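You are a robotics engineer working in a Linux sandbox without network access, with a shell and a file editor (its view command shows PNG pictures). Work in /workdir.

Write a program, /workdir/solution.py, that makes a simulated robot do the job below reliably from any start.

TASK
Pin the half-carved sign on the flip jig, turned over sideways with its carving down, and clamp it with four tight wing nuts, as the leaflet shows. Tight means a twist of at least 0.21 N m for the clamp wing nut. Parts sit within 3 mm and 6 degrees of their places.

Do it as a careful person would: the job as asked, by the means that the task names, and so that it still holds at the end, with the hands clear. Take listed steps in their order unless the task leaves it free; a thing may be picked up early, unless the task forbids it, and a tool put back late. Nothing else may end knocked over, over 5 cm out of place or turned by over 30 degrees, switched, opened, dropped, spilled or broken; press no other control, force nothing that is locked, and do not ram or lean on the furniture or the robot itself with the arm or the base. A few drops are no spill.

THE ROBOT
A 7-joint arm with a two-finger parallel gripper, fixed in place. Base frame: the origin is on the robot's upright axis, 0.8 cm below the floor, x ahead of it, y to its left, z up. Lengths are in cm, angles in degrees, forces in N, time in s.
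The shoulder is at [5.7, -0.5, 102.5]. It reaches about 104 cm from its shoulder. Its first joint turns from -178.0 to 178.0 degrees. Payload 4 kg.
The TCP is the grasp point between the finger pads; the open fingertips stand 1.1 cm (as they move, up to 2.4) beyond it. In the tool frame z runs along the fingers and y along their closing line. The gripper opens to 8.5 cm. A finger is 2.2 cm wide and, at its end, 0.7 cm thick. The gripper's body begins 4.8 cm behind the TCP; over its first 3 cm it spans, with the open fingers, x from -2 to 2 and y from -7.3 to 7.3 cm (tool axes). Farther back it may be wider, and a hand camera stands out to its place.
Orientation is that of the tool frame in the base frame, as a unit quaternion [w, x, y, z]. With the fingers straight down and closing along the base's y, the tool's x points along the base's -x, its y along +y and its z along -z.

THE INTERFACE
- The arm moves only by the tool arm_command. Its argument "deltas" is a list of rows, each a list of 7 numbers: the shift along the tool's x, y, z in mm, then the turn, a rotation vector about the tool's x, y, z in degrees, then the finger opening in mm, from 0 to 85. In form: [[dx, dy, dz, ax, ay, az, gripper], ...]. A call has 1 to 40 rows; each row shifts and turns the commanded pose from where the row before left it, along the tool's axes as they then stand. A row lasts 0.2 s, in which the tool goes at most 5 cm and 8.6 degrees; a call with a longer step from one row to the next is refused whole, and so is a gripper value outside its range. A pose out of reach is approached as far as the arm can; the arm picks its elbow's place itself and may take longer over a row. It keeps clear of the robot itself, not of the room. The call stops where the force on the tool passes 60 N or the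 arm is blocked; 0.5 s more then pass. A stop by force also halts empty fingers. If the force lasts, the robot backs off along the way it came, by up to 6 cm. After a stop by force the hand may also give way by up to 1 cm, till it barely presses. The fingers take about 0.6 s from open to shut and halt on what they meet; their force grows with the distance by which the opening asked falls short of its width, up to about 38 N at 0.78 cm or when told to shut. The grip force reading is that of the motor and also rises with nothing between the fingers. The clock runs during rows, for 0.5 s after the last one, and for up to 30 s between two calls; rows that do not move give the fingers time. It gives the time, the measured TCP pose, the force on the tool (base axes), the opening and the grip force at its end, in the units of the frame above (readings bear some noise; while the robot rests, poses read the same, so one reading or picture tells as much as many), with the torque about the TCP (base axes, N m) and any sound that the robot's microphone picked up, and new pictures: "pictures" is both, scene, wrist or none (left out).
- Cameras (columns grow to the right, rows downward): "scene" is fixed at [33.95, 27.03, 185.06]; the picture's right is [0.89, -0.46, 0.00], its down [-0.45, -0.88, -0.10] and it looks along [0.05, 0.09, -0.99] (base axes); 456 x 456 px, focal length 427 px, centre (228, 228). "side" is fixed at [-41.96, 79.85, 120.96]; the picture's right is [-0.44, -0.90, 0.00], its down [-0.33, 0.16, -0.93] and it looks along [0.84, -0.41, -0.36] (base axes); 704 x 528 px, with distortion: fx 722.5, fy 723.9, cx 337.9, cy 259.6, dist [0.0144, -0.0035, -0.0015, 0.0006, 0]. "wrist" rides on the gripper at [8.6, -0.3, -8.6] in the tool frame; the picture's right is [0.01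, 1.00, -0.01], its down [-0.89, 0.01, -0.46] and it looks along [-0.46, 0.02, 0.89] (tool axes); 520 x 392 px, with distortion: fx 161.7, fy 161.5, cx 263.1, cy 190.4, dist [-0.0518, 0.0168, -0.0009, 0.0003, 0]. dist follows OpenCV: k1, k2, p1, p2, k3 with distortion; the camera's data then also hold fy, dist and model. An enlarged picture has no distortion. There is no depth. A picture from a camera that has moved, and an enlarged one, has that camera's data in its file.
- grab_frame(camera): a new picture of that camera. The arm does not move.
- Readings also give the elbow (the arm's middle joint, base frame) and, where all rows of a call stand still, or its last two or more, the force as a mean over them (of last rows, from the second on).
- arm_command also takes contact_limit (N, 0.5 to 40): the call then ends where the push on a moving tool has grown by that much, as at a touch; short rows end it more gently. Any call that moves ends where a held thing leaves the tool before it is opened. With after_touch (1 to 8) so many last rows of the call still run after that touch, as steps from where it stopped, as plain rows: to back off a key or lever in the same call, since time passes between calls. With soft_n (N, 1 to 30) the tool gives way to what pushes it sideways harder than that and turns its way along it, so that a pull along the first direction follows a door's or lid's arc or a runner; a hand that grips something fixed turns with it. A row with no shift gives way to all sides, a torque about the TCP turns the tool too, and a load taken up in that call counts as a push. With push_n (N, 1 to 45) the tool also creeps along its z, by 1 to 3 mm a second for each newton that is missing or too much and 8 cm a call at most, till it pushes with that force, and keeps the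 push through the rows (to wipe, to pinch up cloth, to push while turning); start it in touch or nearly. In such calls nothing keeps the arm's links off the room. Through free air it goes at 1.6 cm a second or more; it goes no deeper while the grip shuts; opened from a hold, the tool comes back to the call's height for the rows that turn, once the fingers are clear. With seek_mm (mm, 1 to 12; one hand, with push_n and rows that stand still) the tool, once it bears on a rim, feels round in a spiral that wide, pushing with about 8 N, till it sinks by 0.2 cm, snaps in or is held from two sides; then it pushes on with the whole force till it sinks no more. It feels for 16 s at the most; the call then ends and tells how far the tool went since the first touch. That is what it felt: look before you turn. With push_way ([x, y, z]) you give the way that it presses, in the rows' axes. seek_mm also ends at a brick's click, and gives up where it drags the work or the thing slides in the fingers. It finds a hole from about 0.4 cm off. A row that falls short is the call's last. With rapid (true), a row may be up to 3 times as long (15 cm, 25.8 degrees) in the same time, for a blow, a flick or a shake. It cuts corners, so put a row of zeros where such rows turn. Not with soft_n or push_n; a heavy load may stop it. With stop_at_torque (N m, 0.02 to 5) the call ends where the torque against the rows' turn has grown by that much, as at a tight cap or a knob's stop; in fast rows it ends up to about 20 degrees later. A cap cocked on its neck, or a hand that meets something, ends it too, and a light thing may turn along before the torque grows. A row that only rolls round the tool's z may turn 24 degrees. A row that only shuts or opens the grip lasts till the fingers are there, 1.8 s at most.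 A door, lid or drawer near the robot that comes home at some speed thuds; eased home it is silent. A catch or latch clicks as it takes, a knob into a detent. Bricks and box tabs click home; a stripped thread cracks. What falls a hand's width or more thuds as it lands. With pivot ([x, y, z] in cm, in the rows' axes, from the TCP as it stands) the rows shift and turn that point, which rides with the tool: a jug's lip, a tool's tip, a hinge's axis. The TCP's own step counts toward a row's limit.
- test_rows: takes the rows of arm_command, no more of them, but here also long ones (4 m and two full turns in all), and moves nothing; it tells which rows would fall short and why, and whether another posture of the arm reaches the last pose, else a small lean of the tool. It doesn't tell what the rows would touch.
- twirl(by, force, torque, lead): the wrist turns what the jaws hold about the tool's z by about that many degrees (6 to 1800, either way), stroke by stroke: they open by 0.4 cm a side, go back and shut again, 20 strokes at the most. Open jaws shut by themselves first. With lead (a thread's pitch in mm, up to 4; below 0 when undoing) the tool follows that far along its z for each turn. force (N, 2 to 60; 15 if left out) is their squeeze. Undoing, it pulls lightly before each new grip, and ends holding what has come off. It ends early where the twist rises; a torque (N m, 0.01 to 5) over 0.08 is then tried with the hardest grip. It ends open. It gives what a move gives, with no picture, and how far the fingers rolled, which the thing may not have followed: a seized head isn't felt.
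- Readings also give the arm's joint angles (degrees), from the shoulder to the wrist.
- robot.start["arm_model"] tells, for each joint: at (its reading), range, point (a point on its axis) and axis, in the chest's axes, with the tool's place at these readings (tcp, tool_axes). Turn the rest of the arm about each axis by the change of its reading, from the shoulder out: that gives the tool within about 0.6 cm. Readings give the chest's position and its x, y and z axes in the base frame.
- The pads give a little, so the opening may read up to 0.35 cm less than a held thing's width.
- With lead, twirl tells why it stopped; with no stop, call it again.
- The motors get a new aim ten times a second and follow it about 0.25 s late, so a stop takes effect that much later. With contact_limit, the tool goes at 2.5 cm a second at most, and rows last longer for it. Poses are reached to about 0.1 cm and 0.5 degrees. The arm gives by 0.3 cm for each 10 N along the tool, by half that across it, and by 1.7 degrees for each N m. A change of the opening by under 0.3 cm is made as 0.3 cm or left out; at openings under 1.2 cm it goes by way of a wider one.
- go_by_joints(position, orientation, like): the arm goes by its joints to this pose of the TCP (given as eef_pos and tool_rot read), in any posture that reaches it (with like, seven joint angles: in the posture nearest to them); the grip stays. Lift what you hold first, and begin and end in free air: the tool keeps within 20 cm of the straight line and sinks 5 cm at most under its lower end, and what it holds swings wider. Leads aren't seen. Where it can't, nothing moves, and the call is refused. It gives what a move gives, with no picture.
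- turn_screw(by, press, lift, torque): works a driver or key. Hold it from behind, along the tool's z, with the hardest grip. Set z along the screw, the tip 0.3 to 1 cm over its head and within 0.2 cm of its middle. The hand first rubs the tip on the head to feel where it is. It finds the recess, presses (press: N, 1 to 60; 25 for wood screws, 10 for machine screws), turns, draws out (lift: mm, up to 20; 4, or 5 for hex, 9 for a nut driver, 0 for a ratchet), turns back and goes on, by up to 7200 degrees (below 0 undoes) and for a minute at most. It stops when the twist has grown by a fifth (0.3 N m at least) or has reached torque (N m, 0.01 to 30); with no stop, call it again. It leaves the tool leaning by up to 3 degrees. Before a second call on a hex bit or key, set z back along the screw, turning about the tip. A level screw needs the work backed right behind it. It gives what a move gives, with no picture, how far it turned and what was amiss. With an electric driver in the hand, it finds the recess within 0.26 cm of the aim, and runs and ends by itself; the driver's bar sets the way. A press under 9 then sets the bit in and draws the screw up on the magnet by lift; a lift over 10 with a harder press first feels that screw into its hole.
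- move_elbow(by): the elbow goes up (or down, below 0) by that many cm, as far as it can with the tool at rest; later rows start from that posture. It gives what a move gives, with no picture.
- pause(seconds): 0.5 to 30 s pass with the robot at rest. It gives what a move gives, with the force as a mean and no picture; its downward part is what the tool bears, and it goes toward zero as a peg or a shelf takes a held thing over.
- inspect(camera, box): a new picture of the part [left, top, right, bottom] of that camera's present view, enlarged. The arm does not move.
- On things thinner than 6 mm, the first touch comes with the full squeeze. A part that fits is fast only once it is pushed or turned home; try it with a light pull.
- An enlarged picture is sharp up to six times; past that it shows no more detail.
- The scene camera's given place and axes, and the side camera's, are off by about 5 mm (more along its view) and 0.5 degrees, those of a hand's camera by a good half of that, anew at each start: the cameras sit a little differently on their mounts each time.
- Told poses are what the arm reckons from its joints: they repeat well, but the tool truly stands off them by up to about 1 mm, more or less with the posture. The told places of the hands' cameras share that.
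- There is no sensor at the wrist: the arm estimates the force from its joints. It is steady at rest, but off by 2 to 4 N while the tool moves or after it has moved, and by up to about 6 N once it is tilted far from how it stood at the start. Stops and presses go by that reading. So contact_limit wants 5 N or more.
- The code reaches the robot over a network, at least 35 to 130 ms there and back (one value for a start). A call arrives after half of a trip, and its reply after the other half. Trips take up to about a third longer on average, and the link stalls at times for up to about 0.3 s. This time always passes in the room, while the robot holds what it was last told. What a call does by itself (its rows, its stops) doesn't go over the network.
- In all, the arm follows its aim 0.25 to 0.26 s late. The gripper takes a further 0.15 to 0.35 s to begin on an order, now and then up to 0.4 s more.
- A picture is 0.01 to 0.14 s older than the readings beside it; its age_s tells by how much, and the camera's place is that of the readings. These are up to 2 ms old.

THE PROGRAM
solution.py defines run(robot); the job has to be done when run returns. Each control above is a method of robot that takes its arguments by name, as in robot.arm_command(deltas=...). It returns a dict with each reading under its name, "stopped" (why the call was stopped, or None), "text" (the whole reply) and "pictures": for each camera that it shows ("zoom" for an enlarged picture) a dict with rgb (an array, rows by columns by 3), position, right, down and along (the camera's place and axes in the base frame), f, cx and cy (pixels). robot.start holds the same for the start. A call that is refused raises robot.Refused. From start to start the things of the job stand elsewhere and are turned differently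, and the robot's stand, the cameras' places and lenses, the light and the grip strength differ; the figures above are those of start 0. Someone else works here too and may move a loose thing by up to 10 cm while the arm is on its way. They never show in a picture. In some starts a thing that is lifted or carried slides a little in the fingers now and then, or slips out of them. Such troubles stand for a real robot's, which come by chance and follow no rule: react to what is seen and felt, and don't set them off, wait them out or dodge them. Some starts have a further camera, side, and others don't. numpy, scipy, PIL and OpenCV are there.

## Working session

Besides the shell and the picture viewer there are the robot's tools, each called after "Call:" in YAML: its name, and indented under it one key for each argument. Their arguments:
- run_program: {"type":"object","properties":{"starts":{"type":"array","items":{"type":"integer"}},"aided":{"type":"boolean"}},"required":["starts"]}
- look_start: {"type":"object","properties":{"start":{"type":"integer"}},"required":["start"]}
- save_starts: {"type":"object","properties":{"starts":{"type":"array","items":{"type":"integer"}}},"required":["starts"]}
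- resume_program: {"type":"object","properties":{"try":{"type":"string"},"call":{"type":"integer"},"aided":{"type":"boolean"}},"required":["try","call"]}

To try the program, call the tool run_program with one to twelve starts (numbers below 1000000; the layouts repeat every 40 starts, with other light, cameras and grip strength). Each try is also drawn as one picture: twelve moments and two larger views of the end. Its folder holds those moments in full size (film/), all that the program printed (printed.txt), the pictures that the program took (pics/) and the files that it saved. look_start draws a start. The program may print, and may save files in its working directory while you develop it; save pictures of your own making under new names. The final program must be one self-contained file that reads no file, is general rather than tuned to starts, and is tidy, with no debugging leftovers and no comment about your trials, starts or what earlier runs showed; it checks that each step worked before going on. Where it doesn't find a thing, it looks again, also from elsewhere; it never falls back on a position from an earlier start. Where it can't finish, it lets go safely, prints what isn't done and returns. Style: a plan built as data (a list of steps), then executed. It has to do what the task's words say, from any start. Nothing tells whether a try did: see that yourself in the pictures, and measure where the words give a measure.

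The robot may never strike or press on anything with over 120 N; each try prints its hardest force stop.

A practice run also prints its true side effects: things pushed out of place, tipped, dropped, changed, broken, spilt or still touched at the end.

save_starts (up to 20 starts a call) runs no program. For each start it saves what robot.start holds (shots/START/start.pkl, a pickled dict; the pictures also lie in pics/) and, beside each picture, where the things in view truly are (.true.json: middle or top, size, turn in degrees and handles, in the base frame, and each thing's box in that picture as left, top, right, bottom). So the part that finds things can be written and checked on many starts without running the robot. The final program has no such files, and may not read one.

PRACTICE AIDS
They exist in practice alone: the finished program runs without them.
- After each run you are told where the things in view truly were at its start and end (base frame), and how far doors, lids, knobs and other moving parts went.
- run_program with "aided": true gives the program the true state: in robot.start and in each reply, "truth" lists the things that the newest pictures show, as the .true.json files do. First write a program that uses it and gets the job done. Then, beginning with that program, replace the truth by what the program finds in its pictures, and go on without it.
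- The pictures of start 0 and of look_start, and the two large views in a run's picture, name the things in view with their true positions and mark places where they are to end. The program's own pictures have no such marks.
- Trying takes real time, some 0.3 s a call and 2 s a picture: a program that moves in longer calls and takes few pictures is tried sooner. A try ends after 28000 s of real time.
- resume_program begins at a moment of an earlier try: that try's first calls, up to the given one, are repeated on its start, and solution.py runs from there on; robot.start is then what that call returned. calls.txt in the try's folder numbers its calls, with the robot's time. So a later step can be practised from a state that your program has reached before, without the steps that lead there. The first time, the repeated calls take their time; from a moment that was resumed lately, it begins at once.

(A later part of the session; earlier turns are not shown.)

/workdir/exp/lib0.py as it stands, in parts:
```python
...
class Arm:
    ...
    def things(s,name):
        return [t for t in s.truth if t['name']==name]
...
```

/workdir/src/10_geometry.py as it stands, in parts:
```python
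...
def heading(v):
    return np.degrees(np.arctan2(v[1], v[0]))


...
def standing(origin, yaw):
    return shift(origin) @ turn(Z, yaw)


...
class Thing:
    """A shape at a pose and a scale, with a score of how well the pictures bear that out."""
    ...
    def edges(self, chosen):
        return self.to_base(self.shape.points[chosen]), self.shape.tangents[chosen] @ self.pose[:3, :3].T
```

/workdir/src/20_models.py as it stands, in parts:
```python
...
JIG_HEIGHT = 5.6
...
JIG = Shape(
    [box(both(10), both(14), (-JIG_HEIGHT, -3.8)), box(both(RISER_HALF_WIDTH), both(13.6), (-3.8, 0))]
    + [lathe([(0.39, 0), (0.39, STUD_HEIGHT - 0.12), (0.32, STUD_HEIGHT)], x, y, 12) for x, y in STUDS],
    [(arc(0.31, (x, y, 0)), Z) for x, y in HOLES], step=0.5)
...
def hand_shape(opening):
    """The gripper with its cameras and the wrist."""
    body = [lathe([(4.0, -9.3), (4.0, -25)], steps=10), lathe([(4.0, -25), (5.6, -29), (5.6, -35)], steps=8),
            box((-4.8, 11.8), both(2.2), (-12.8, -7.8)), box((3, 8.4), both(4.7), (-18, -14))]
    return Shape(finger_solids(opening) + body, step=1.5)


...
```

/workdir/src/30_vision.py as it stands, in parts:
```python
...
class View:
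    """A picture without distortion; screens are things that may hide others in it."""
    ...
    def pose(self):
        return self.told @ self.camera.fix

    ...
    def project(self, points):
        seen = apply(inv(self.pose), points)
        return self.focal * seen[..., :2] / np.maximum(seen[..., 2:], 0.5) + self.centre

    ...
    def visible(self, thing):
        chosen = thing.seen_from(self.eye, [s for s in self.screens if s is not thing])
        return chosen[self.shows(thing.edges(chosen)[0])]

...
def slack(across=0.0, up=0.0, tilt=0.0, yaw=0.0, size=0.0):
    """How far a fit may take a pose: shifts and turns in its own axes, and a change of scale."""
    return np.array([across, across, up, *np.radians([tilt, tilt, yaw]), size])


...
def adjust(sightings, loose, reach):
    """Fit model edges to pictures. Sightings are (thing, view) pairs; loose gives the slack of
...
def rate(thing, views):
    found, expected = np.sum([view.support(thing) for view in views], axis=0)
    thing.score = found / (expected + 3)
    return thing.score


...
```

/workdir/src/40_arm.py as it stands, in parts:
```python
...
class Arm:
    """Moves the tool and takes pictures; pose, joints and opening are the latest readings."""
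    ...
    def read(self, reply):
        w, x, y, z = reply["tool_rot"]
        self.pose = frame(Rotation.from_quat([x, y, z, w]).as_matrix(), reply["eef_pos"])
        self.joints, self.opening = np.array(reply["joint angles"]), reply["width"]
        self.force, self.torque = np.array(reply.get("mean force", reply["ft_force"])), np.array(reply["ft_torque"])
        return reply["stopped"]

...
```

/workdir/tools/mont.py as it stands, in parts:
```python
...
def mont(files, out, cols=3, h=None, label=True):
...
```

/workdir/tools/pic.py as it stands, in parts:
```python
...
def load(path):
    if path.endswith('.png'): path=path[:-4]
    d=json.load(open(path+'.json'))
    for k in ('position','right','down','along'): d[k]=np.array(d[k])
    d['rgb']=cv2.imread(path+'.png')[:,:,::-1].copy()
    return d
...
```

```bash
cd /workdir && cat src/40_arm.py exp/devbase.py exp/collect.py build.py tools/*.py
```

```text
# ---------------------------------------------------------------- the arm

class Arm:
    """Moves the tool and takes pictures; pose, joints and opening are the latest readings."""

    def __init__(self, robot):
        self.robot = robot
        self.read(robot.start)
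        self.asked_opening = min(self.opening, 8.5)
        model = robot.start["arm_model"]
        points, axes = np.array([*model["point"], model["tcp"]]), np.array(model["axis"])
        self.shoulder = robot.start["chest position"] + np.array([*points[0, :2], points[1, 2]])
        self.upper, self.fore, self.hand = (abs((points[k + 1] - points[k - 1]) @ axes[k]) for k in (2, 4, 6))
        self.limits = np.array(model["range"])
        self.stretch = self.upper + self.fore - 1.0
        pictures = robot.start["pictures"]
        self.scene = Camera("scene", pictures["scene"], slack(0.6, 1.2, 0.6, 0.6))
        self.wrist = Camera("wrist", pictures["wrist"], slack(0.4, 0.6, 0.4, 0.4))
        self.mount = inv(self.pose) @ told_pose(pictures["wrist"])

    def read(self, reply):
        w, x, y, z = reply["tool_rot"]
        self.pose = frame(Rotation.from_quat([x, y, z, w]).as_matrix(), reply["eef_pos"])
        self.joints, self.opening = np.array(reply["joint angles"]), reply["width"]
        self.force, self.torque = np.array(reply.get("mean force", reply["ft_force"])), np.array(reply["ft_torque"])
        return reply["stopped"]

    def body(self):
        return Thing(hand_shape(round(self.opening, 1)), self.pose)

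    def look(self, camera, points, margin=0.0, screens=()):
        """An enlarged picture of the space round these points."""
        points = (np.reshape(points, (-1, 1, 3)) + margin * np.vstack([np.eye(3), -np.eye(3)])).reshape(-1, 3)
        pose = self.pose @ self.mount if camera is self.wrist else told_pose(camera.lens)
        reply = self.robot.inspect(camera=camera.name, box=camera.window(pose, points))
        return View(camera, reply["pictures"]["zoom"], [self.body(), *screens])

    def to_wrist(self, pose):
        """The line from the shoulder to the wrist with the tool at this pose."""
        return pose[:3, 3] - self.hand * pose[:3, 2] - self.shoulder

    def posture(self, pose):
        """Joint angles that reach the pose with the elbow high, and how awkward they are; or None."""
        line = self.to_wrist(pose)
        length = norm(line)
        if length > self.stretch + 0.01 or norm(line[:2]) < 20:
            return None
        side = unit(np.cross(Z, line))
        along = (self.upper ** 2 - self.fore ** 2 + length ** 2) / (2 * length)
        out = np.sqrt(self.upper ** 2 - along ** 2) * np.cross(unit(line), side)
        for swivel in (0, 20, -20, 40, -40):
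            elbow = along * unit(line) + apply(turn(line, swivel), out)
            upper, fore = unit(elbow), unit(line - elbow)
            hinge = unit(np.cross(upper, fore))
            first = min(self.ball_angles(np.column_stack([np.cross(hinge, upper), hinge, upper])),
                        key=lambda q: abs(q[2]))
            forearm = np.column_stack([np.cross(hinge, fore), hinge, fore])
            for last in sorted(self.ball_angles(forearm.T @ pose[:3, :3] * (-1, -1, 1)), key=lambda q: abs(q[0])):
                joints = np.array([*first, angle_between(upper, fore), *last]) * (1, 1, -1, 1, -1, 1, -1)
                room = np.minimum(joints - self.limits[:, 0], self.limits[:, 1] - joints).min()
                if room > 6 and abs(joints[4]) < 125:
                    cramped = max(0, 20 - room) + max(0, 20 - abs(joints[5]))
                    return joints, abs(swivel) / 20 + cramped / 10 + (joints[6] / 130) ** 2
        return None

    @staticmethod
    def ball_angles(r):
        """Both sets of turns about z, y and z that make up a rotation."""
        a, b, c = heading(r[:2, 2]), angle_between(r[:, 2], Z), heading((-r[2, 0], r[2, 1]))
        return [(a, b, c), (wrap(a + 180), -b, wrap(c + 180))]

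    def leaned(self, pose, about, spare=0.0):
        """The pose, leaned about a point as little as brings it within reach."""
        axis = np.cross(about - self.shoulder, Z)
        for angle in np.arange(0, 60, 0.5):
            leaned = turn(axis, angle, about) @ pose
            if norm(self.to_wrist(leaned)) <= self.stretch - spare:
                break
        return leaned

    def drawn_in(self, pose):
        """The pose, shifted level toward the robot if it is out of reach."""
        line = self.to_wrist(pose)
        excess = norm(line[:2]) - np.sqrt(self.stretch ** 2 - line[2] ** 2)
        return shift(-max(excess, 0) * unit(line * (1, 1, 0))) @ pose

    def rows(self, start, goal, stride, turning):
        way, spin = goal[:3, 3] - start[:3, 3], turn_vector(start, goal)
        if norm(spin) < 0.6:
            spin = np.zeros(3)
        count = int(max(norm(way) / stride, norm(spin) / turning)) + 1
        return [[*(10 * way @ (start @ turn(spin, norm(spin) * k / count))[:3, :3] / count), *(spin / count)]
                for k in range(count)]

    def command(self, rows, **options):
        """Run rows of six numbers, or of seven with the opening in cm; tell why they stopped."""
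        full = []
        for row in rows:
            self.asked_opening = row[6] if len(row) > 6 else self.asked_opening
            full.append([*map(float, row[:6]), 10 * float(self.asked_opening)])
        for k in range(0, len(full), 40):
            stopped = self.read(self.robot.arm_command(deltas=full[k:k + 40], **options))
            if stopped:
                return stopped
        return None

    def step(self, goal, stride=3.0, turning=7.0, **options):
        return self.command(self.rows(self.pose, goal, stride, turning), **options)

    def move(self, goal, stride=3.0, turning=7.0):
        """Go straight to a pose through free air."""
        for _ in range(3):
            stopped = self.step(goal, stride, turning)
            if stopped:
                raise Trouble(f"the arm was stopped ({stopped})")
            if self.miss(goal) < 0.25 and norm(turn_vector(self.pose, goal)) < 1.5:
                return
        raise Trouble("the arm fell short of a pose")

    def miss(self, goal):
        return norm(goal[:3, 3] - self.pose[:3, 3])

    def feel(self, goal, limit=7, stride=0.4):
        """Go straight to a pose, but stop at a touch; tell whether there was one."""
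        return bool(self.step(goal, stride, 2.0, contact_limit=limit))

    def grip(self, opening):
        self.command([[0] * 6 + [np.clip(opening, 0, 8.5)], [0] * 6])
        return self.opening

    def rise(self, height):
        if self.pose[2, 3] < height - 0.5:
            self.step(self.drawn_in(shift(Z * (height - self.pose[2, 3])) @ self.pose))

    def swing_to(self, goal):
        """Go to a pose in free air, in a good posture."""
        found = self.posture(goal)
        if found is None:
            return self.move(goal)
        change = np.abs(found[0] - self.joints)
        if found[0][5] * self.joints[5] > 500 and max(change[2], change[4]) < 45 and change[0] + change[6] < 150:
            return self.move(goal)
        x, y, z, w = map(float, Rotation.from_matrix(goal[:3, :3]).as_quat())
        try:
            self.read(self.robot.go_by_joints(position=goal[:3, 3].tolist(), orientation=[w, x, y, z],
                                              like=found[0].tolist()))
        except self.robot.Refused:
            pass
        if self.miss(goal) > 0.3 or norm(turn_vector(self.pose, goal)) > 2:
            self.move(goal)

    def travel(self, goal, height):
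        """Go to a pose by way of a safe height."""
        self.rise(height)
        above = self.drawn_in(shift(Z * max(0, height - goal[2, 3])) @ goal)
        self.swing_to(above)
        if self.miss(goal) > 0.3:
            self.move(goal)


def hand_down(origin, camera_side):
    """The tool pose with the fingers straight down and the hand camera toward this heading."""
    return standing(origin, camera_side) @ turn(X, 180)


import time, pickle, os, sys
np.set_printoptions(precision=3, suppress=True, linewidth=200)
class Spy:
    def __init__(s,robot):
        s.r=robot; s.start=robot.start; s.Refused=robot.Refused; s.n=0; s.t0=time.time(); s.truth=robot.start.get('truth'); s.log=open('log.txt','w'); s.last=robot.start
        s.rec=open('rec.pkl','wb'); s.save('start',{},robot.start)
    def save(s,name,kw,r):
        if isinstance(r,dict):
            r=dict(r); r['pictures']={c:{**p,'rgb':cv2.imencode('.jpg',p['rgb'],[cv2.IMWRITE_JPEG_QUALITY,97,cv2.IMWRITE_JPEG_SAMPLING_FACTOR,cv2.IMWRITE_JPEG_SAMPLING_FACTOR_444])[1]} for c,p in r.get('pictures',{}).items()}
        pickle.dump((s.n,name,kw,r),s.rec); s.rec.flush()
    def note(s,*a):
        print(f'[{s.n}]',*a,file=s.log,flush=True)
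    def tag(s,*a): s.save('tag',{},a)
    def __getattr__(s,name):
        def call(**kw):
            s.n+=1
            try: r=getattr(s.r,name)(**kw)
            except s.Refused as e:
                s.note('REFUSED',name,e); s.save(name,kw,str(e)); raise
            if r.get('truth'): s.truth=r['truth']
            s.save(name,kw,r)
            if 'eef_pos' in r:
                s.last=r
                o={k:v for k,v in kw.items() if k not in('deltas','position','orientation','like')}
                x={k:v for k,v in r.items() if k not in('text','truth','pictures','chest position','chest axes','elbow','tool_rot','stopped','clock','eef_pos','ft_force','ft_torque','width','finger_force','joint angles','mean force') and not k.startswith(('joints allow','stopped'))}
                s.note('   .',name[:3],len(kw.get('deltas',())),o or '',f"t={r['clock']}/{time.time()-s.t0:.0f}",r['eef_pos'],'F',r['ft_force'],'M',r['ft_torque'],'w',r['width'],'q',[round(q) for q in r['joint angles']],(r['stopped'] or '')[:70],x or '')
            return r
        return call
    def alltruth(s):
        out=[]
        for c in s.start['pictures']:
            for th in s.grab_frame(camera=c)['truth']:
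                if not any(o['name']==th['name'] and o['centre']==th['centre'] for o in out): out.append(th)
        return out
def run(robot):
    r=Spy(robot); a=Arm(r)
    a.travel(hand_down(np.array([23,-25,102.]),-55),100)
    T=r.alltruth(); g=lambda n:[t for t in T if t['name']==n]
    r.tag('truth',T)
    def shot(tag,cam,P,m): a.look(cam,np.array(P,float),m); r.tag('shot',tag,cam.name,a.pose,a.opening)
    shot('all',a.scene,[45,35,75],80)
    J=g('flip jig')[0]; S=g('half-carved sign')[0]; parts=g('toe clamp')+g('clamp wing nut')+g('dowel pin')
    shot('jig',a.scene,J['centre'],19); shot('sign',a.scene,S['centre'],15)
    shot('parts',a.scene,np.mean([p['centre'] for p in parts],axis=0),28)
    for p in parts: shot(p,a.scene,p['centre'],4)
    def at(P,az,back,up):
        P=np.array(P,float); pose=hand_down(P+Z*up+toward(az)*back,az); pose=a.leaned(pose,P,1)
        a.travel(pose,92)
    az=heading(J['centre']-a.shoulder); a.grip(6)
    for k in (-95,0,95):
        P=np.array(J['centre']); pose=a.drawn_in(hand_down(P+Z*15-toward(az)*2,az+k)); a.travel(pose,92)
        shot('jigw',a.wrist,P+Z*1.5,14)
        if k==0: shot('pads',a.wrist,apply(a.pose,pads_shape(6).corners),.3)
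    for p in parts:
        az=heading(p['centre']-a.shoulder)
        if p['tilt'] or p is g(p['name'])[0] or p is g(p['name'])[-1]:
            y=az+wrap(p['yaw']-az,180) if 'pin' not in p['name'] else az-45
            at(p['centre'],y,5,8); shot(p,a.wrist,p['centre'],4.5 if 'toe' in p['name'] else 2.5)
            at(p['centre'],az+wrap(y+90-az,180),0,7); shot(p,a.wrist,p['centre'],4.5 if 'toe' in p['name'] else 2.5)
    P=np.array(S['centre']); az=heading(P-a.shoulder)
    for k in (-35,35):
        d=toward(az+k); pose=turn(np.cross(d,Z),80,P)@hand_down(P+Z*17,az+k); pose=shift(Z*5)@pose
        for i in range(6):
            if a.posture(pose) is None: pose=shift(toward(az)*2)@turn(Z,np.sign(k)*4,P)@pose
        a.travel(pose,96); shot('batten',a.wrist,P-Z*3,12)
    r.tag('truth',r.alltruth())
import glob,sys
src=''.join(open(f).read() for f in sorted(glob.glob('/workdir/src/*.py')))
open('/workdir/core.py','w').write(src)
extra=''.join(open(f).read()+'\n' for f in sys.argv[1:])
open('/workdir/solution.py','w').write(src.rstrip('\n')+'\n'+('\n\n'+extra if extra else ''))
import sys, cv2, numpy as np
def mont(files, out, cols=3, h=None, label=True):
    ims=[cv2.imread(f) if isinstance(f,str) else f for f in files]
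    if h: ims=[cv2.resize(i,(int(i.shape[1]*h/i.shape[0]),h),interpolation=cv2.INTER_AREA if h<i.shape[0] else cv2.INTER_CUBIC) for i in ims]
    H=max(i.shape[0] for i in ims); W=max(i.shape[1] for i in ims)
    rows=(len(ims)+cols-1)//cols
    M=np.zeros((rows*H,cols*W,3),np.uint8)
    for k,i in enumerate(ims):
        i=i.copy()
        if label and isinstance(files[k],str):
            p=files[k].split('/'); cv2.putText(i,(p[-3] if len(p)>2 else '')+' '+p[-1][:-4],(4,14),0,0.45,(0,255,0),1)
        M[k//cols*H:k//cols*H+i.shape[0],k%cols*W:k%cols*W+i.shape[1]]=i
    cv2.imwrite(out,M)
if __name__=='__main__':
    out=sys.argv[1]; cols=int(sys.argv[2]); h=int(sys.argv[3]) or None
    mont(sys.argv[4:],out,cols,h)
import json,cv2,numpy as np
def load(path):
    if path.endswith('.png'): path=path[:-4]
    d=json.load(open(path+'.json'))
    for k in ('position','right','down','along'): d[k]=np.array(d[k])
    d['rgb']=cv2.imread(path+'.png')[:,:,::-1].copy()
    return d
def proj(p,P):
    d=np.asarray(P)-p['position']; z=d@p['along']; x=d@p['right']/z; y=d@p['down']/z
    if p.get('dist') is not None:
        k=p['dist']; r2=x*x+y*y; g=1+k[0]*r2+k[1]*r2*r2
        x,y=x*g+2*k[2]*x*y+k[3]*(r2+2*x*x),y*g+k[2]*(r2+2*y*y)+2*k[3]*x*y
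    return np.stack([p['cx']-.5+p['f']*x,p['cy']-.5+p.get('fy',p['f'])*y],-1)
def ortho(p,c,ex,ey,w,h,res):
    X,Y=np.meshgrid((np.arange(int(w*res))+.5)/res-w/2,h/2-(np.arange(int(h*res))+.5)/res)
    uv=proj(p,np.array(c)+X[...,None]*ex+Y[...,None]*ey).astype(np.float32)
    return cv2.remap(p['rgb'][:,:,::-1].copy(),uv[...,0],uv[...,1],cv2.INTER_CUBIC)
def grid(im,res,step=1):
    im=im.copy(); H,W=im.shape[:2]
    for i in np.arange(-20,21,step):
        for j in np.arange(-20,21,step):
            cv2.circle(im,(int(W/2+i*res),int(H/2-j*res)),2 if i%5==0 and j%5==0 else 1,(0,255,0) if i%1==0 and j%1==0 else (255,0,0),-1)
    return im
def hd(a): a=np.radians(a); return np.array([np.cos(a),np.sin(a),0])
import json,glob,numpy as np
def truth(s):
    out=[]
    for f in sorted(glob.glob(f'/workdir/shots/{s}/pics/*.true.json')):
        for th in json.load(open(f))['things']:
            if not any(o['name']==th['name'] and o['centre']==th['centre'] for o in out): out.append(th)
    return out
def brief(s):
    T=truth(s); g=lambda n:[t for t in T if t['name']==n]
    j=g('flip jig')[0]; sg=g('half-carved sign')
    sg=sg[0] if sg else dict(centre=None,yaw=0,tilt=0)
    b=g('batten board'); l=g('leaflet'); cb=g('clamp board')
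    return f"{s} jig {j['centre'][:2]} {j['yaw']:.0f} s={j['size'][1]/28:.3f} z={j['foot_top_z'][0]} sign {sg['centre']} {sg['yaw']:.0f} t{sg['tilt']} bat {(b[0]['centre'][:2],b[0]['size'],b[0]['yaw']) if b else ''} leaf {(l[0]['centre'][:2],l[0]['yaw']) if l else ''} pins {[t['tilt'] for t in g('dowel pin')]} cl {[t['tilt'] for t in g('toe clamp')]} nut {[t['tilt'] for t in g('clamp wing nut')]}"
if __name__=='__main__':
    import sys
    for s in sys.argv[1:]: print(brief(s))
```

```bash
cd /workdir && for s in 10 16 52; do echo == $s; tail -8 runs/008_start$s/log.txt | cut -c1-330; done; cat > tools/rec.py <<'EOF'
import pickle,cv2,numpy as np
def records(path):
    if not path.endswith('.pkl'): path=f'/workdir/runs/{path}/rec.pkl'
    out=[]
    with open(path,'rb') as f:
        while True:
            try: out.append(pickle.load(f))
            except (EOFError,pickle.UnpicklingError): break
    return out
def dec(p):
    p=dict(p)
    if p['rgb'].ndim<3: p['rgb']=cv2.imdecode(p['rgb'],1)
    return p
def shots(R):
    out=[]
    for i,(n,name,kw,r) in enumerate(R):
        if name=='tag' and r[0]=='shot':
            out.append(dict(n=n,tag=r[1],cam=r[2],pose=r[3],opening=r[4],pic=dec(R[i-1][3]['pictures']['zoom'])))
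    return out
def start(R):
    s=dict(R[0][3]); s['pictures']={c:dec(p) for c,p in s['pictures'].items()}; return s
def truths(R): return [r[1] for n,name,kw,r in R if name=='tag' and r[0]=='truth']
EOF
python3 - <<'EOF'
import sys; sys.path[:0]=['/workdir','/workdir/tools']
from rec import *
R=records('008_start4'); S=shots(R)
for s in S: print(s['n'], s['tag'] if isinstance(s['tag'],str) else (s['tag']['name'],s['tag']['tilt']), s['cam'], s['pic']['rgb'].shape, round(s['pic']['f']))
for t in truths(R)[0]: print(t)
from mont import mont
mont([s['pic']['rgb'][:,:,::-1] for s in S if s['cam']=='scene'],'view/a.png',5,380)
EOF
```

```text
== 10
[70]    . arm 3  t=82.5/56 [59.91, 14.77, 92.18] F [-0.6, 1.2, -0.5] M [-0.2, -0.16, 0.03] w 6.04 q [12, 40, -6, 72, 4, 68, -44]  
[71]    . arm 13  t=85.6/58 [55.35, 16.86, 91.91] F [-1.8, 1.1, -0.9] M [-0.1, -0.28, 0.03] w 6.04 q [2, 38, -30, 81, 20, 66, 30]  
[72]    . arm 3  t=86.7/58 [55.41, 16.97, 83.15] F [-1.0, 1.4, 1.5] M [-0.26, -0.15, 0.17] w 6.01 q [4, 45, -26, 87, 23, 54, 27]  
[74]    . arm 5  t=88.3/60 [55.39, 16.84, 96.08] F [-0.3, -2.4, 0.4] M [0.22, -0.01, -0.02] w 6.01 q [1, 36, -31, 77, 19, 72, 30]  
[75] REFUSED go_by_joints it found no way there; nothing moved
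[76]    . arm 21  t=92.3/62 [26.61, 29.36, 96.05] F [-0.1, -2.2, 1.2] M [0.18, -0.04, 0.36] w 6.01 q [-26, -12, -65, 145, -92, 19, 101]  {'out of reach, approached as far as the arm can': "row 11 (row 11: the arm would meet the robot's body; short by 1.4 cm and 2.0 degrees)"}
[77]    . arm 11  t=93.0/62 [26.51, 29.44, 96.08] F [-0.6, -1.6, 1.2] M [0.14, -0.12, 0.19] w 6.01 q [-28, -13, -66, 145, -91, 21, 101]  {'out of reach, approached as far as the arm can': 'row 1 (row 1: joint 4 at its end (1 is at the shoulder); short by 2.7 cm and 4.0 degrees)'}
[78]    . arm 11  t=93.8/63 [26.4, 29.56, 96.18] F [-0.4, -0.2, -0.4] M [-0.05, -0.19, -0.05] w 6.01 q [-28, -14, -66, 145, -90, 22, 99]  {'out of reach, approached as far as the arm can': 'row 1 (row 1: joint 4 at its end (1 is at the shoulder); short by 2.7 cm and 4.0 degrees)'}
== 16
[86]    . arm 3  t=115.5/75 [57.22, -1.35, 92.07] F [-0.4, -0.3, -0.2] M [0.0, 0.0, 0.03] w 6.01 q [-3, 34, -3, 83, 2, 63, -42]  
[87]    . arm 13  t=118.7/76 [53.45, 1.97, 91.88] F [1.6, -0.1, -1.3] M [0.17, 0.39, 0.04] w 6.01 q [-15, 32, -27, 91, 16, 60, 31]  
[88]    . arm 3  t=119.9/77 [53.5, 2.03, 82.89] F [0.0, 0.0, -0.1] M [0.03, 0.18, 0.08] w 6.01 q [-12, 40, -23, 98, 20, 47, 27]  
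[90]    . arm 5  t=121.7/78 [53.57, 2.03, 96.03] F [0.9, -1.4, 0.2] M [0.05, 0.25, 0.02] w 6.03 q [-15, 30, -27, 87, 14, 67, 32]  
[91] REFUSED go_by_joints it found no way there; nothing moved
[92]    . arm 21  t=124.8/80 [32.57, 19.06, 96.09] F [1.9, -0.4, -1.0] M [0.24, 0.35, 0.18] w 6.01 q [-23, -12, -40, 145, -67, 23, 84]  {'out of reach, approached as far as the arm can': 'row 10 (row 10: joint 4 at its end (1 is at the shoulder); short by 1.6 cm and 2.0 degrees)'}
[93]    . arm 12  t=125.6/81 [32.58, 19.06, 96.09] F [1.9, -0.3, -0.9] M [0.23, 0.36, 0.18] w 6.01 q [-23, -12, -40, 145, -67, 23, 83]  {'out of reach, approached as far as the arm can': 'row 1 (row 1: joint 4 at its end (1 is at the shoulder); short by 2.8 cm and 4.0 degrees)'}
[94]    . arm 12  t=126.3/81 [32.58, 19.06, 96.09] F [2.0, -0.4, -1.0] M [0.24, 0.37, 0.19] w 6.01 q [-23, -12, -40, 145, -67, 23, 83]  {'out of reach, approached as far as the arm can': 'row 1 (row 1: joint 4 at its end (1 is at the shoulder); short by 2.8 cm and 4.0 degrees)'}
== 52
[70]    . arm 3  t=97.8/64 [58.23, -2.0, 91.92] F [-1.3, 0.7, 1.2] M [-0.17, -0.26, -0.08] w 6.01 q [2, 35, 7, 82, -5, 64, -37]  
[71]    . arm 13  t=101.1/65 [54.53, 1.41, 91.99] F [0.1, 0.7, 1.1] M [-0.01, -0.27, 0.06] w 6.01 q [-8, 32, -16, 89, 10, 60, 37]  
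[72]    . arm 4  t=102.6/66 [54.65, 1.4, 82.63] F [-1.9, 1.0, 1.9] M [-0.3, -0.4, -0.05] w 6.01 q [-7, 39, -14, 95, 12, 47, 35]  
[74]    . arm 5  t=104.4/68 [54.65, 1.35, 96.11] F [-0.8, 0.4, 0.1] M [-0.28, -0.27, -0.09] w 6.05 q [-9, 29, -16, 85, 8, 67, 38]  
[75] REFUSED go_by_joints it found no way there; nothing moved
[76]    . arm 21  t=108.8/70 [33.21, 25.89, 96.2] F [-2.3, -0.5, 1.6] M [0.01, -0.29, 0.08] w 6.01 q [-36, -4, -82, 145, -25, -7, 19]  {'out of reach, approached as far as the arm can': 'row 12 (row 12: joint 4 at its end (1 is at the shoulder); short by 1.9 cm and 3.0 degrees)'}
[77]    . arm 10  t=111.0/71 [32.76, 26.73, 96.31] F [-1.4, -0.7, 1.2] M [-0.04, -0.15, 0.01] w 6.01 q [-40, -8, -84, 145, 4, -7, -12]  {'out of reach, approached as far as the arm can': 'row 1 (row 1: joint 4 at its end (1 is at the shoulder); short by 1.8 cm and 3.0 degrees)'}
[78]    . arm 9  t=113.2/73 [32.09, 27.61, 96.5] F [-0.9, -1.2, 0.2] M [0.32, -0.3, 0.0] w 6.01 q [-40, -13, -83, 145, 32, -8, -42]  {'out of reach, approached as far as the arm can': 'row 1 (row 1: joint 4 at its end (1 is at the shoulder); short by 1.9 cm and 3.0 degrees)'}
5 all scene (456, 456, 3) 434
6 jig scene (456, 456, 3) 1577
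7 sign scene (456, 456, 3) 1732
8 parts scene (456, 456, 3) 1190
9 ('toe clamp', 90) scene (456, 456, 3) 2552
10 ('toe clamp', 0) scene (456, 456, 3) 2552
11 ('toe clamp', 5) scene (456, 456, 3) 2552
12 ('toe clamp', 0) scene (456, 456, 3) 2552
13 ('clamp wing nut', 180) scene (456, 456, 3) 2552
14 ('clamp wing nut', 0) scene (456, 456, 3) 2552
15 ('clamp wing nut', 0) scene (456, 456, 3) 2552
16 ('clamp wing nut', 0) scene (456, 456, 3) 2552
17 ('dowel pin', 0) scene (456, 456, 3) 2552
18 ('dowel pin', 0) scene (456, 456, 3) 2552
21 jigw wrist (392, 520, 3) 412
23 jigw wrist (392, 520, 3) 393
24 pads wrist (392, 520, 3) 601
26 jigw wrist (392, 520, 3) 378
29 ('toe clamp', 90) wrist (392, 520, 3) 885
33 ('toe clamp', 90) wrist (392, 520, 3) 888
37 ('toe clamp', 5) wrist (392, 520, 3) 897
41 ('toe clamp', 5) wrist (392, 520, 3) 838
45 ('toe clamp', 0) wrist (392, 520, 3) 886
49 ('toe clamp', 0) wrist (392, 520, 3) 863
53 ('clamp wing nut', 180) wrist (392, 520, 3) 896
57 ('clamp wing nut', 180) wrist (392, 520, 3) 899
61 ('clamp wing nut', 0) wrist (392, 520, 3) 899
65 ('clamp wing nut', 0) wrist (392, 520, 3) 888
69 ('dowel pin', 0) wrist (392, 520, 3) 886
73 ('dowel pin', 0) wrist (392, 520, 3) 902
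77 ('dowel pin', 0) wrist (392, 520, 3) 886
81 ('dowel pin', 0) wrist (392, 520, 3) 889
87 batten wrist (392, 520, 3) 628
91 batten wrist (392, 520, 3) 554
{'name': 'flip jig', 'centre': [41.4, 38.4, 79.4], 'size': [21.6, 30.2, 9.0], 'yaw': -54.0, 'tilt': 0, 'foot_top_z': [74.9, 83.9]}
{'name': 'half-carved sign', 'centre': [26.0, 65.4, 81.0], 'size': [17.3, 16.2, 1.3], 'yaw': -152.0, 'tilt': 0, 'foot_top_z': [80.4, 81.6]}
{'name': 'dowel pin', 'centre': [46.5, 15.9, 77.6], 'size': [0.6, 0.6, 4.3], 'yaw': -35.0, 'tilt': 0, 'foot_top_z': [75.5, 79.8]}
{'name': 'dowel pin', 'centre': [52.0, 7.9, 77.6], 'size': [0.6, 0.6, 4.3], 'yaw': 18.0, 'tilt': 0, 'foot_top_z': [75.5, 79.8]}
{'name': 'toe clamp', 'centre': [51.6, 30.6, 76.5], 'size': [3.2, 7.1, 2.1], 'yaw': -67.0, 'tilt': 90, 'foot_top_z': [74.9, 78.1]}
{'name': 'toe clamp', 'centre': [63.4, 14.0, 77.8], 'size': [3.2, 7.1, 2.1], 'yaw': -72.0, 'tilt': 0, 'foot_top_z': [76.8, 78.9]}
{'name': 'toe clamp', 'centre': [77.0, 22.9, 76.2], 'size': [3.2, 7.1, 2.1], 'yaw': 69.0, 'tilt': 5, 'foot_top_z': [74.8, 77.6]}
{'name': 'toe clamp', 'centre': [72.3, 17.6, 77.8], 'size': [3.2, 7.1, 2.1], 'yaw': -17.0, 'tilt': 0, 'foot_top_z': [76.8, 78.9]}
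{'name': 'clamp wing nut', 'centre': [43.0, 24.3, 75.6], 'size': [3.2, 2.6, 1.4], 'yaw': -154.0, 'tilt': 180, 'foot_top_z': [74.9, 76.3]}
{'name': 'clamp wing nut', 'centre': [63.9, 25.4, 77.5], 'size': [3.2, 2.6, 1.4], 'yaw': -85.0, 'tilt': 0, 'foot_top_z': [76.8, 78.1]}
{'name': 'clamp wing nut', 'centre': [67.7, 22.8, 77.5], 'size': [3.2, 2.6, 1.4], 'yaw': 10.0, 'tilt': 0, 'foot_top_z': [76.8, 78.1]}
{'name': 'clamp wing nut', 'centre': [53.5, 3.5, 77.5], 'size': [3.2, 2.6, 1.4], 'yaw': 62.0, 'tilt': 0, 'foot_top_z': [76.8, 78.1]}
```

View /workdir/view/a.png

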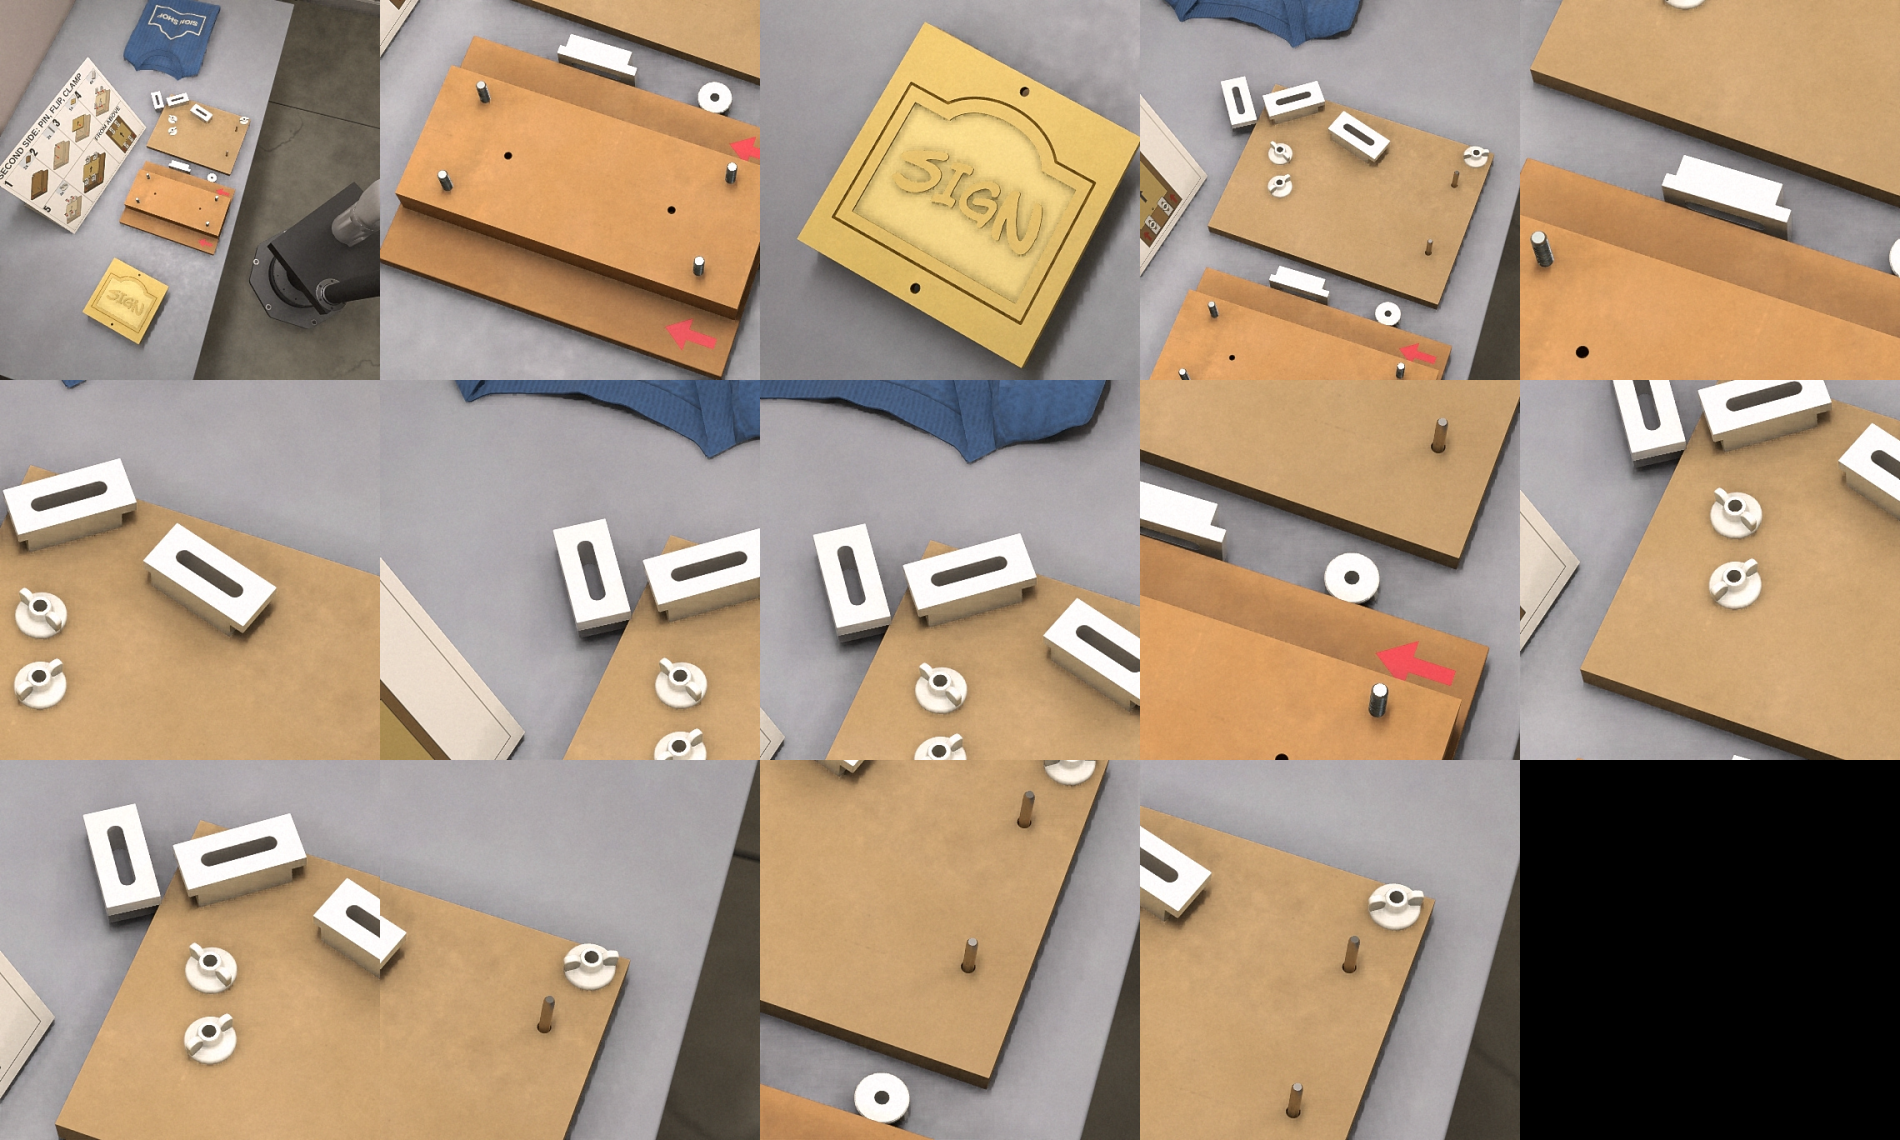

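```bash
cd /workdir && python3 - <<'EOF'
import sys; sys.path[:0]=['/workdir','/workdir/tools']
from rec import *
R=records('008_start4'); S=shots(R)
from mont import mont
mont([s['pic']['rgb'][:,:,::-1] for s in S if s['cam']=='wrist'],'view/a.png',5,290)
EOF
```

```text
(no output)
```

View /workdir/view/a.png

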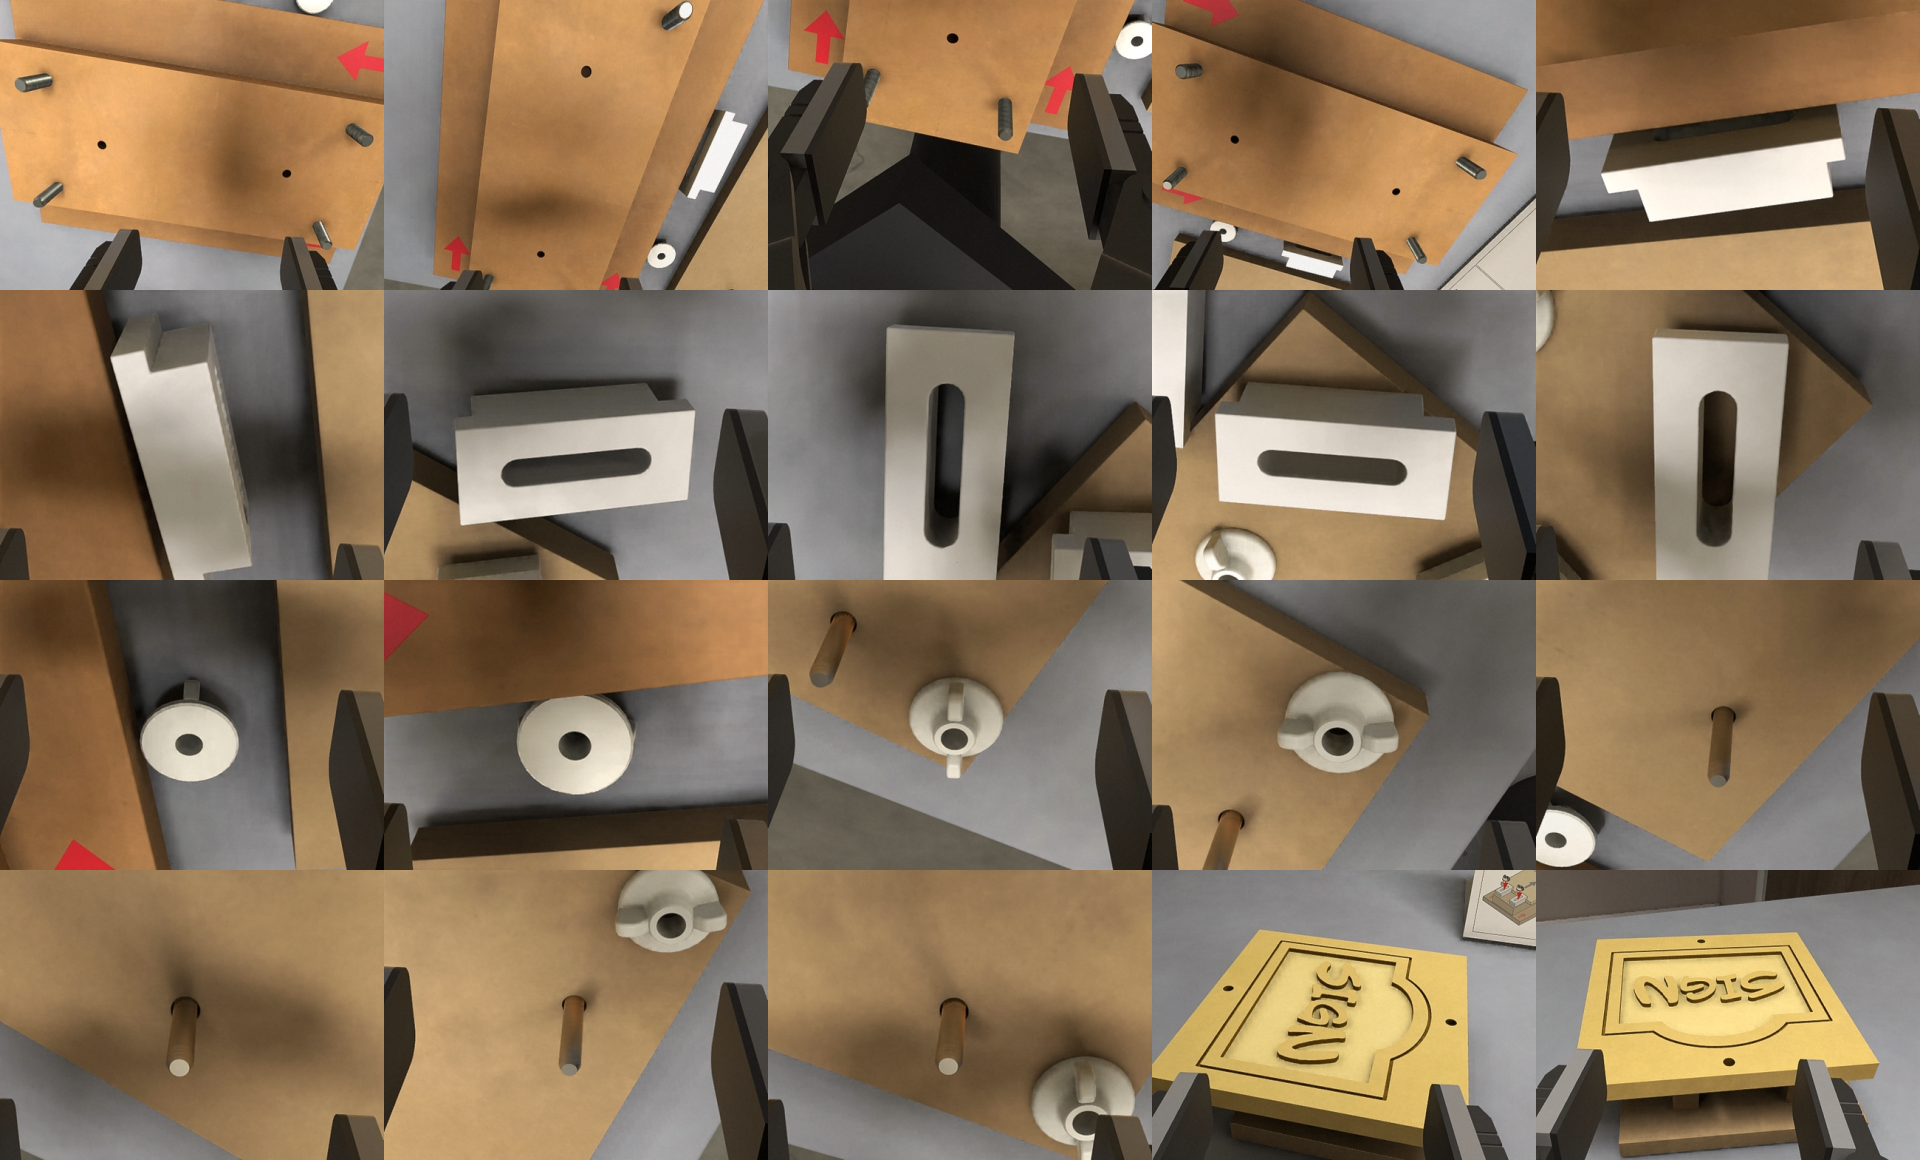

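```bash
cd /workdir && cat > tools/lab.py <<'EOF'
import sys,os,time; sys.path[:0]=['/workdir','/workdir/tools']
import glob
exec(''.join(open(f).read() for f in sorted(glob.glob('/workdir/src/*.py'))))
from rec import records,dec,shots,start as rstart,truths
from mont import mont
np.set_printoptions(precision=3, suppress=True, linewidth=200)
class Fake:
    def __init__(s,st): s.start=st
class Lab:
    def __init__(s,name):
        s.R=records(name); s.S=shots(s.R); s.arm=Arm(Fake(rstart(s.R))); T=truths(s.R); s.T=T[0] if T else None
        for sh in s.S:
            sh['view']=View(getattr(s.arm,sh['cam']),sh['pic'],[Thing(hand_shape(round(sh['opening'],1)),sh['pose'])]); sh['view'].rgb=sh['pic']['rgb']
    def g(s,n): return [t for t in s.T if t['name']==n]
    def views(s,tag,cam=None): return [sh['view'] for sh in s.S if sh['tag']==tag and cam in (None,sh['cam'])]
    @property
    def scale(s): return s.g('flip jig')[0]['size'][1]/28
    def jig(s):
        J=s.g('flip jig')[0]; return Thing(JIG,standing([*J['centre'][:2],J['foot_top_z'][0]+JIG_HEIGHT*s.scale],J['yaw']),s.scale)
def draw(view,things,k=2,col=(0,255,0),crop=None):
    im=cv2.resize(view.rgb[:,:,::-1],None,fx=k,fy=k,interpolation=cv2.INTER_CUBIC)
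    for t in things:
        ch=view.visible(t)
        for p in view.project(t.edges(ch)[0]): cv2.circle(im,tuple(np.round(((p+.5)*k-.5)*16).astype(int)),14,col,-1,cv2.LINE_AA,4)
    if crop:
        c=((view.project(things[0].middle)+.5)*k).astype(int); im=cv2.getRectSubPix(im,(crop,crop),tuple(map(float,c)))
    return im
def desc(t): return f"o={t.origin} yaw={heading(t.pose[:3,0]):.1f} tilt={t.tilt:.1f} s={t.scale:.3f} sc={t.score:.2f}"
def fixd(c): return f"{c.fix[:3,3]} {Rotation.from_matrix(c.fix[:3,:3]).as_rotvec(degrees=True)}"
EOF
python3 - <<'EOF'
exec(open('/workdir/tools/lab.py').read())
for s in (7,10,16,44,47,52,9,4):
    L=Lab(f'008_start{s}'); j=L.jig(); print(s,'true',desc(j))
    V=L.views('jigw'); t=time.time()
    adjust([(j,v) for v in V],{j:slack(1,1,0.2,2,.03),L.arm.wrist:L.arm.wrist.doubt},.5)
    rate(j,V); print('   fit ',desc(j),fixd(L.arm.wrist),round(time.time()-t,2))
    W=L.views('jig'); adjust([(j,v) for v in W],{L.arm.scene:L.arm.scene.doubt},1.2); print('   scene',round(rate(j,W),2),fixd(L.arm.scene))
mont([draw(v,[j]+v.screens) for v in V+W],'view/a.png',2,700)
EOF
```

```text
7 true o=[50.3  28.3  78.68] yaw=-46.0 tilt=0.0 s=0.943 sc=0.00
   fit  o=[50.3  28.3  78.68] yaw=-46.0 tilt=0.0 s=0.943 sc=0.00 [0. 0. 0.] [0. 0. 0.] 0.02
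   scene 0.35 [-0.006 -0.305 -0.525] [0.038 0.268 0.446]
10 true o=[38.1  41.7  79.32] yaw=-39.0 tilt=0.0 s=1.021 sc=0.00
   fit  o=[38.1  41.7  79.32] yaw=-39.0 tilt=0.0 s=1.021 sc=0.00 [0. 0. 0.] [0. 0. 0.] 0.02
   scene 0.61 [ 0.152 -0.09  -0.525] [-0.272  0.     0.743]
16 true o=[39.3 31.3 79. ] yaw=109.0 tilt=0.0 s=0.982 sc=0.00
   fit  o=[39.3 31.3 79. ] yaw=109.0 tilt=0.0 s=0.982 sc=0.00 [0. 0. 0.] [0. 0. 0.] 0.02
   scene 0.56 [ 0.05  -0.125  0.361] [-0.228  0.143  0.106]
44 true o=[41.4  38.4  80.94] yaw=-54.0 tilt=0.0 s=1.079 sc=0.00
   fit  o=[41.4  38.4  80.94] yaw=-54.0 tilt=0.0 s=1.079 sc=0.00 [0. 0. 0.] [0. 0. 0.] 0.02
   scene 0.86 [-0.085 -0.397  0.067] [-0.374 -0.409 -0.429]
47 true o=[50.3  28.3  78.68] yaw=-46.0 tilt=0.0 s=0.943 sc=0.00
   fit  o=[50.3  28.3  78.68] yaw=-46.0 tilt=0.0 s=0.943 sc=0.00 [0. 0. 0.] [0. 0. 0.] 0.02
   scene 0.87 [-0.502 -0.433 -0.587] [0.01  0.291 0.182]
52 true o=[43.9  33.8  78.88] yaw=-37.0 tilt=0.0 s=1.032 sc=0.00
   fit  o=[43.9  33.8  78.88] yaw=-37.0 tilt=0.0 s=1.032 sc=0.00 [0. 0. 0.] [0. 0. 0.] 0.02
   scene 0.89 [ 0.259 -0.461 -0.721] [-0.268  0.051 -0.112]
9 true o=[26.3  54.1  79.24] yaw=-35.0 tilt=0.0 s=1.025 sc=0.00
   fit  o=[26.3  54.1  79.24] yaw=-35.0 tilt=0.0 s=1.025 sc=0.00 [0. 0. 0.] [0. 0. 0.] 0.02
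   scene 0.84 [ 0.033 -0.179 -0.172] [-0.14  -0.276 -0.303]
4 true o=[41.4  38.4  80.94] yaw=-54.0 tilt=0.0 s=1.079 sc=0.00
   fit  o=[41.4  38.4  80.94] yaw=-54.0 tilt=0.0 s=1.079 sc=0.00 [0. 0. 0.] [0. 0. 0.] 0.02
   scene 0.58 [ 0.023 -0.621 -0.252] [-0.052 -0.385 -0.216]
```

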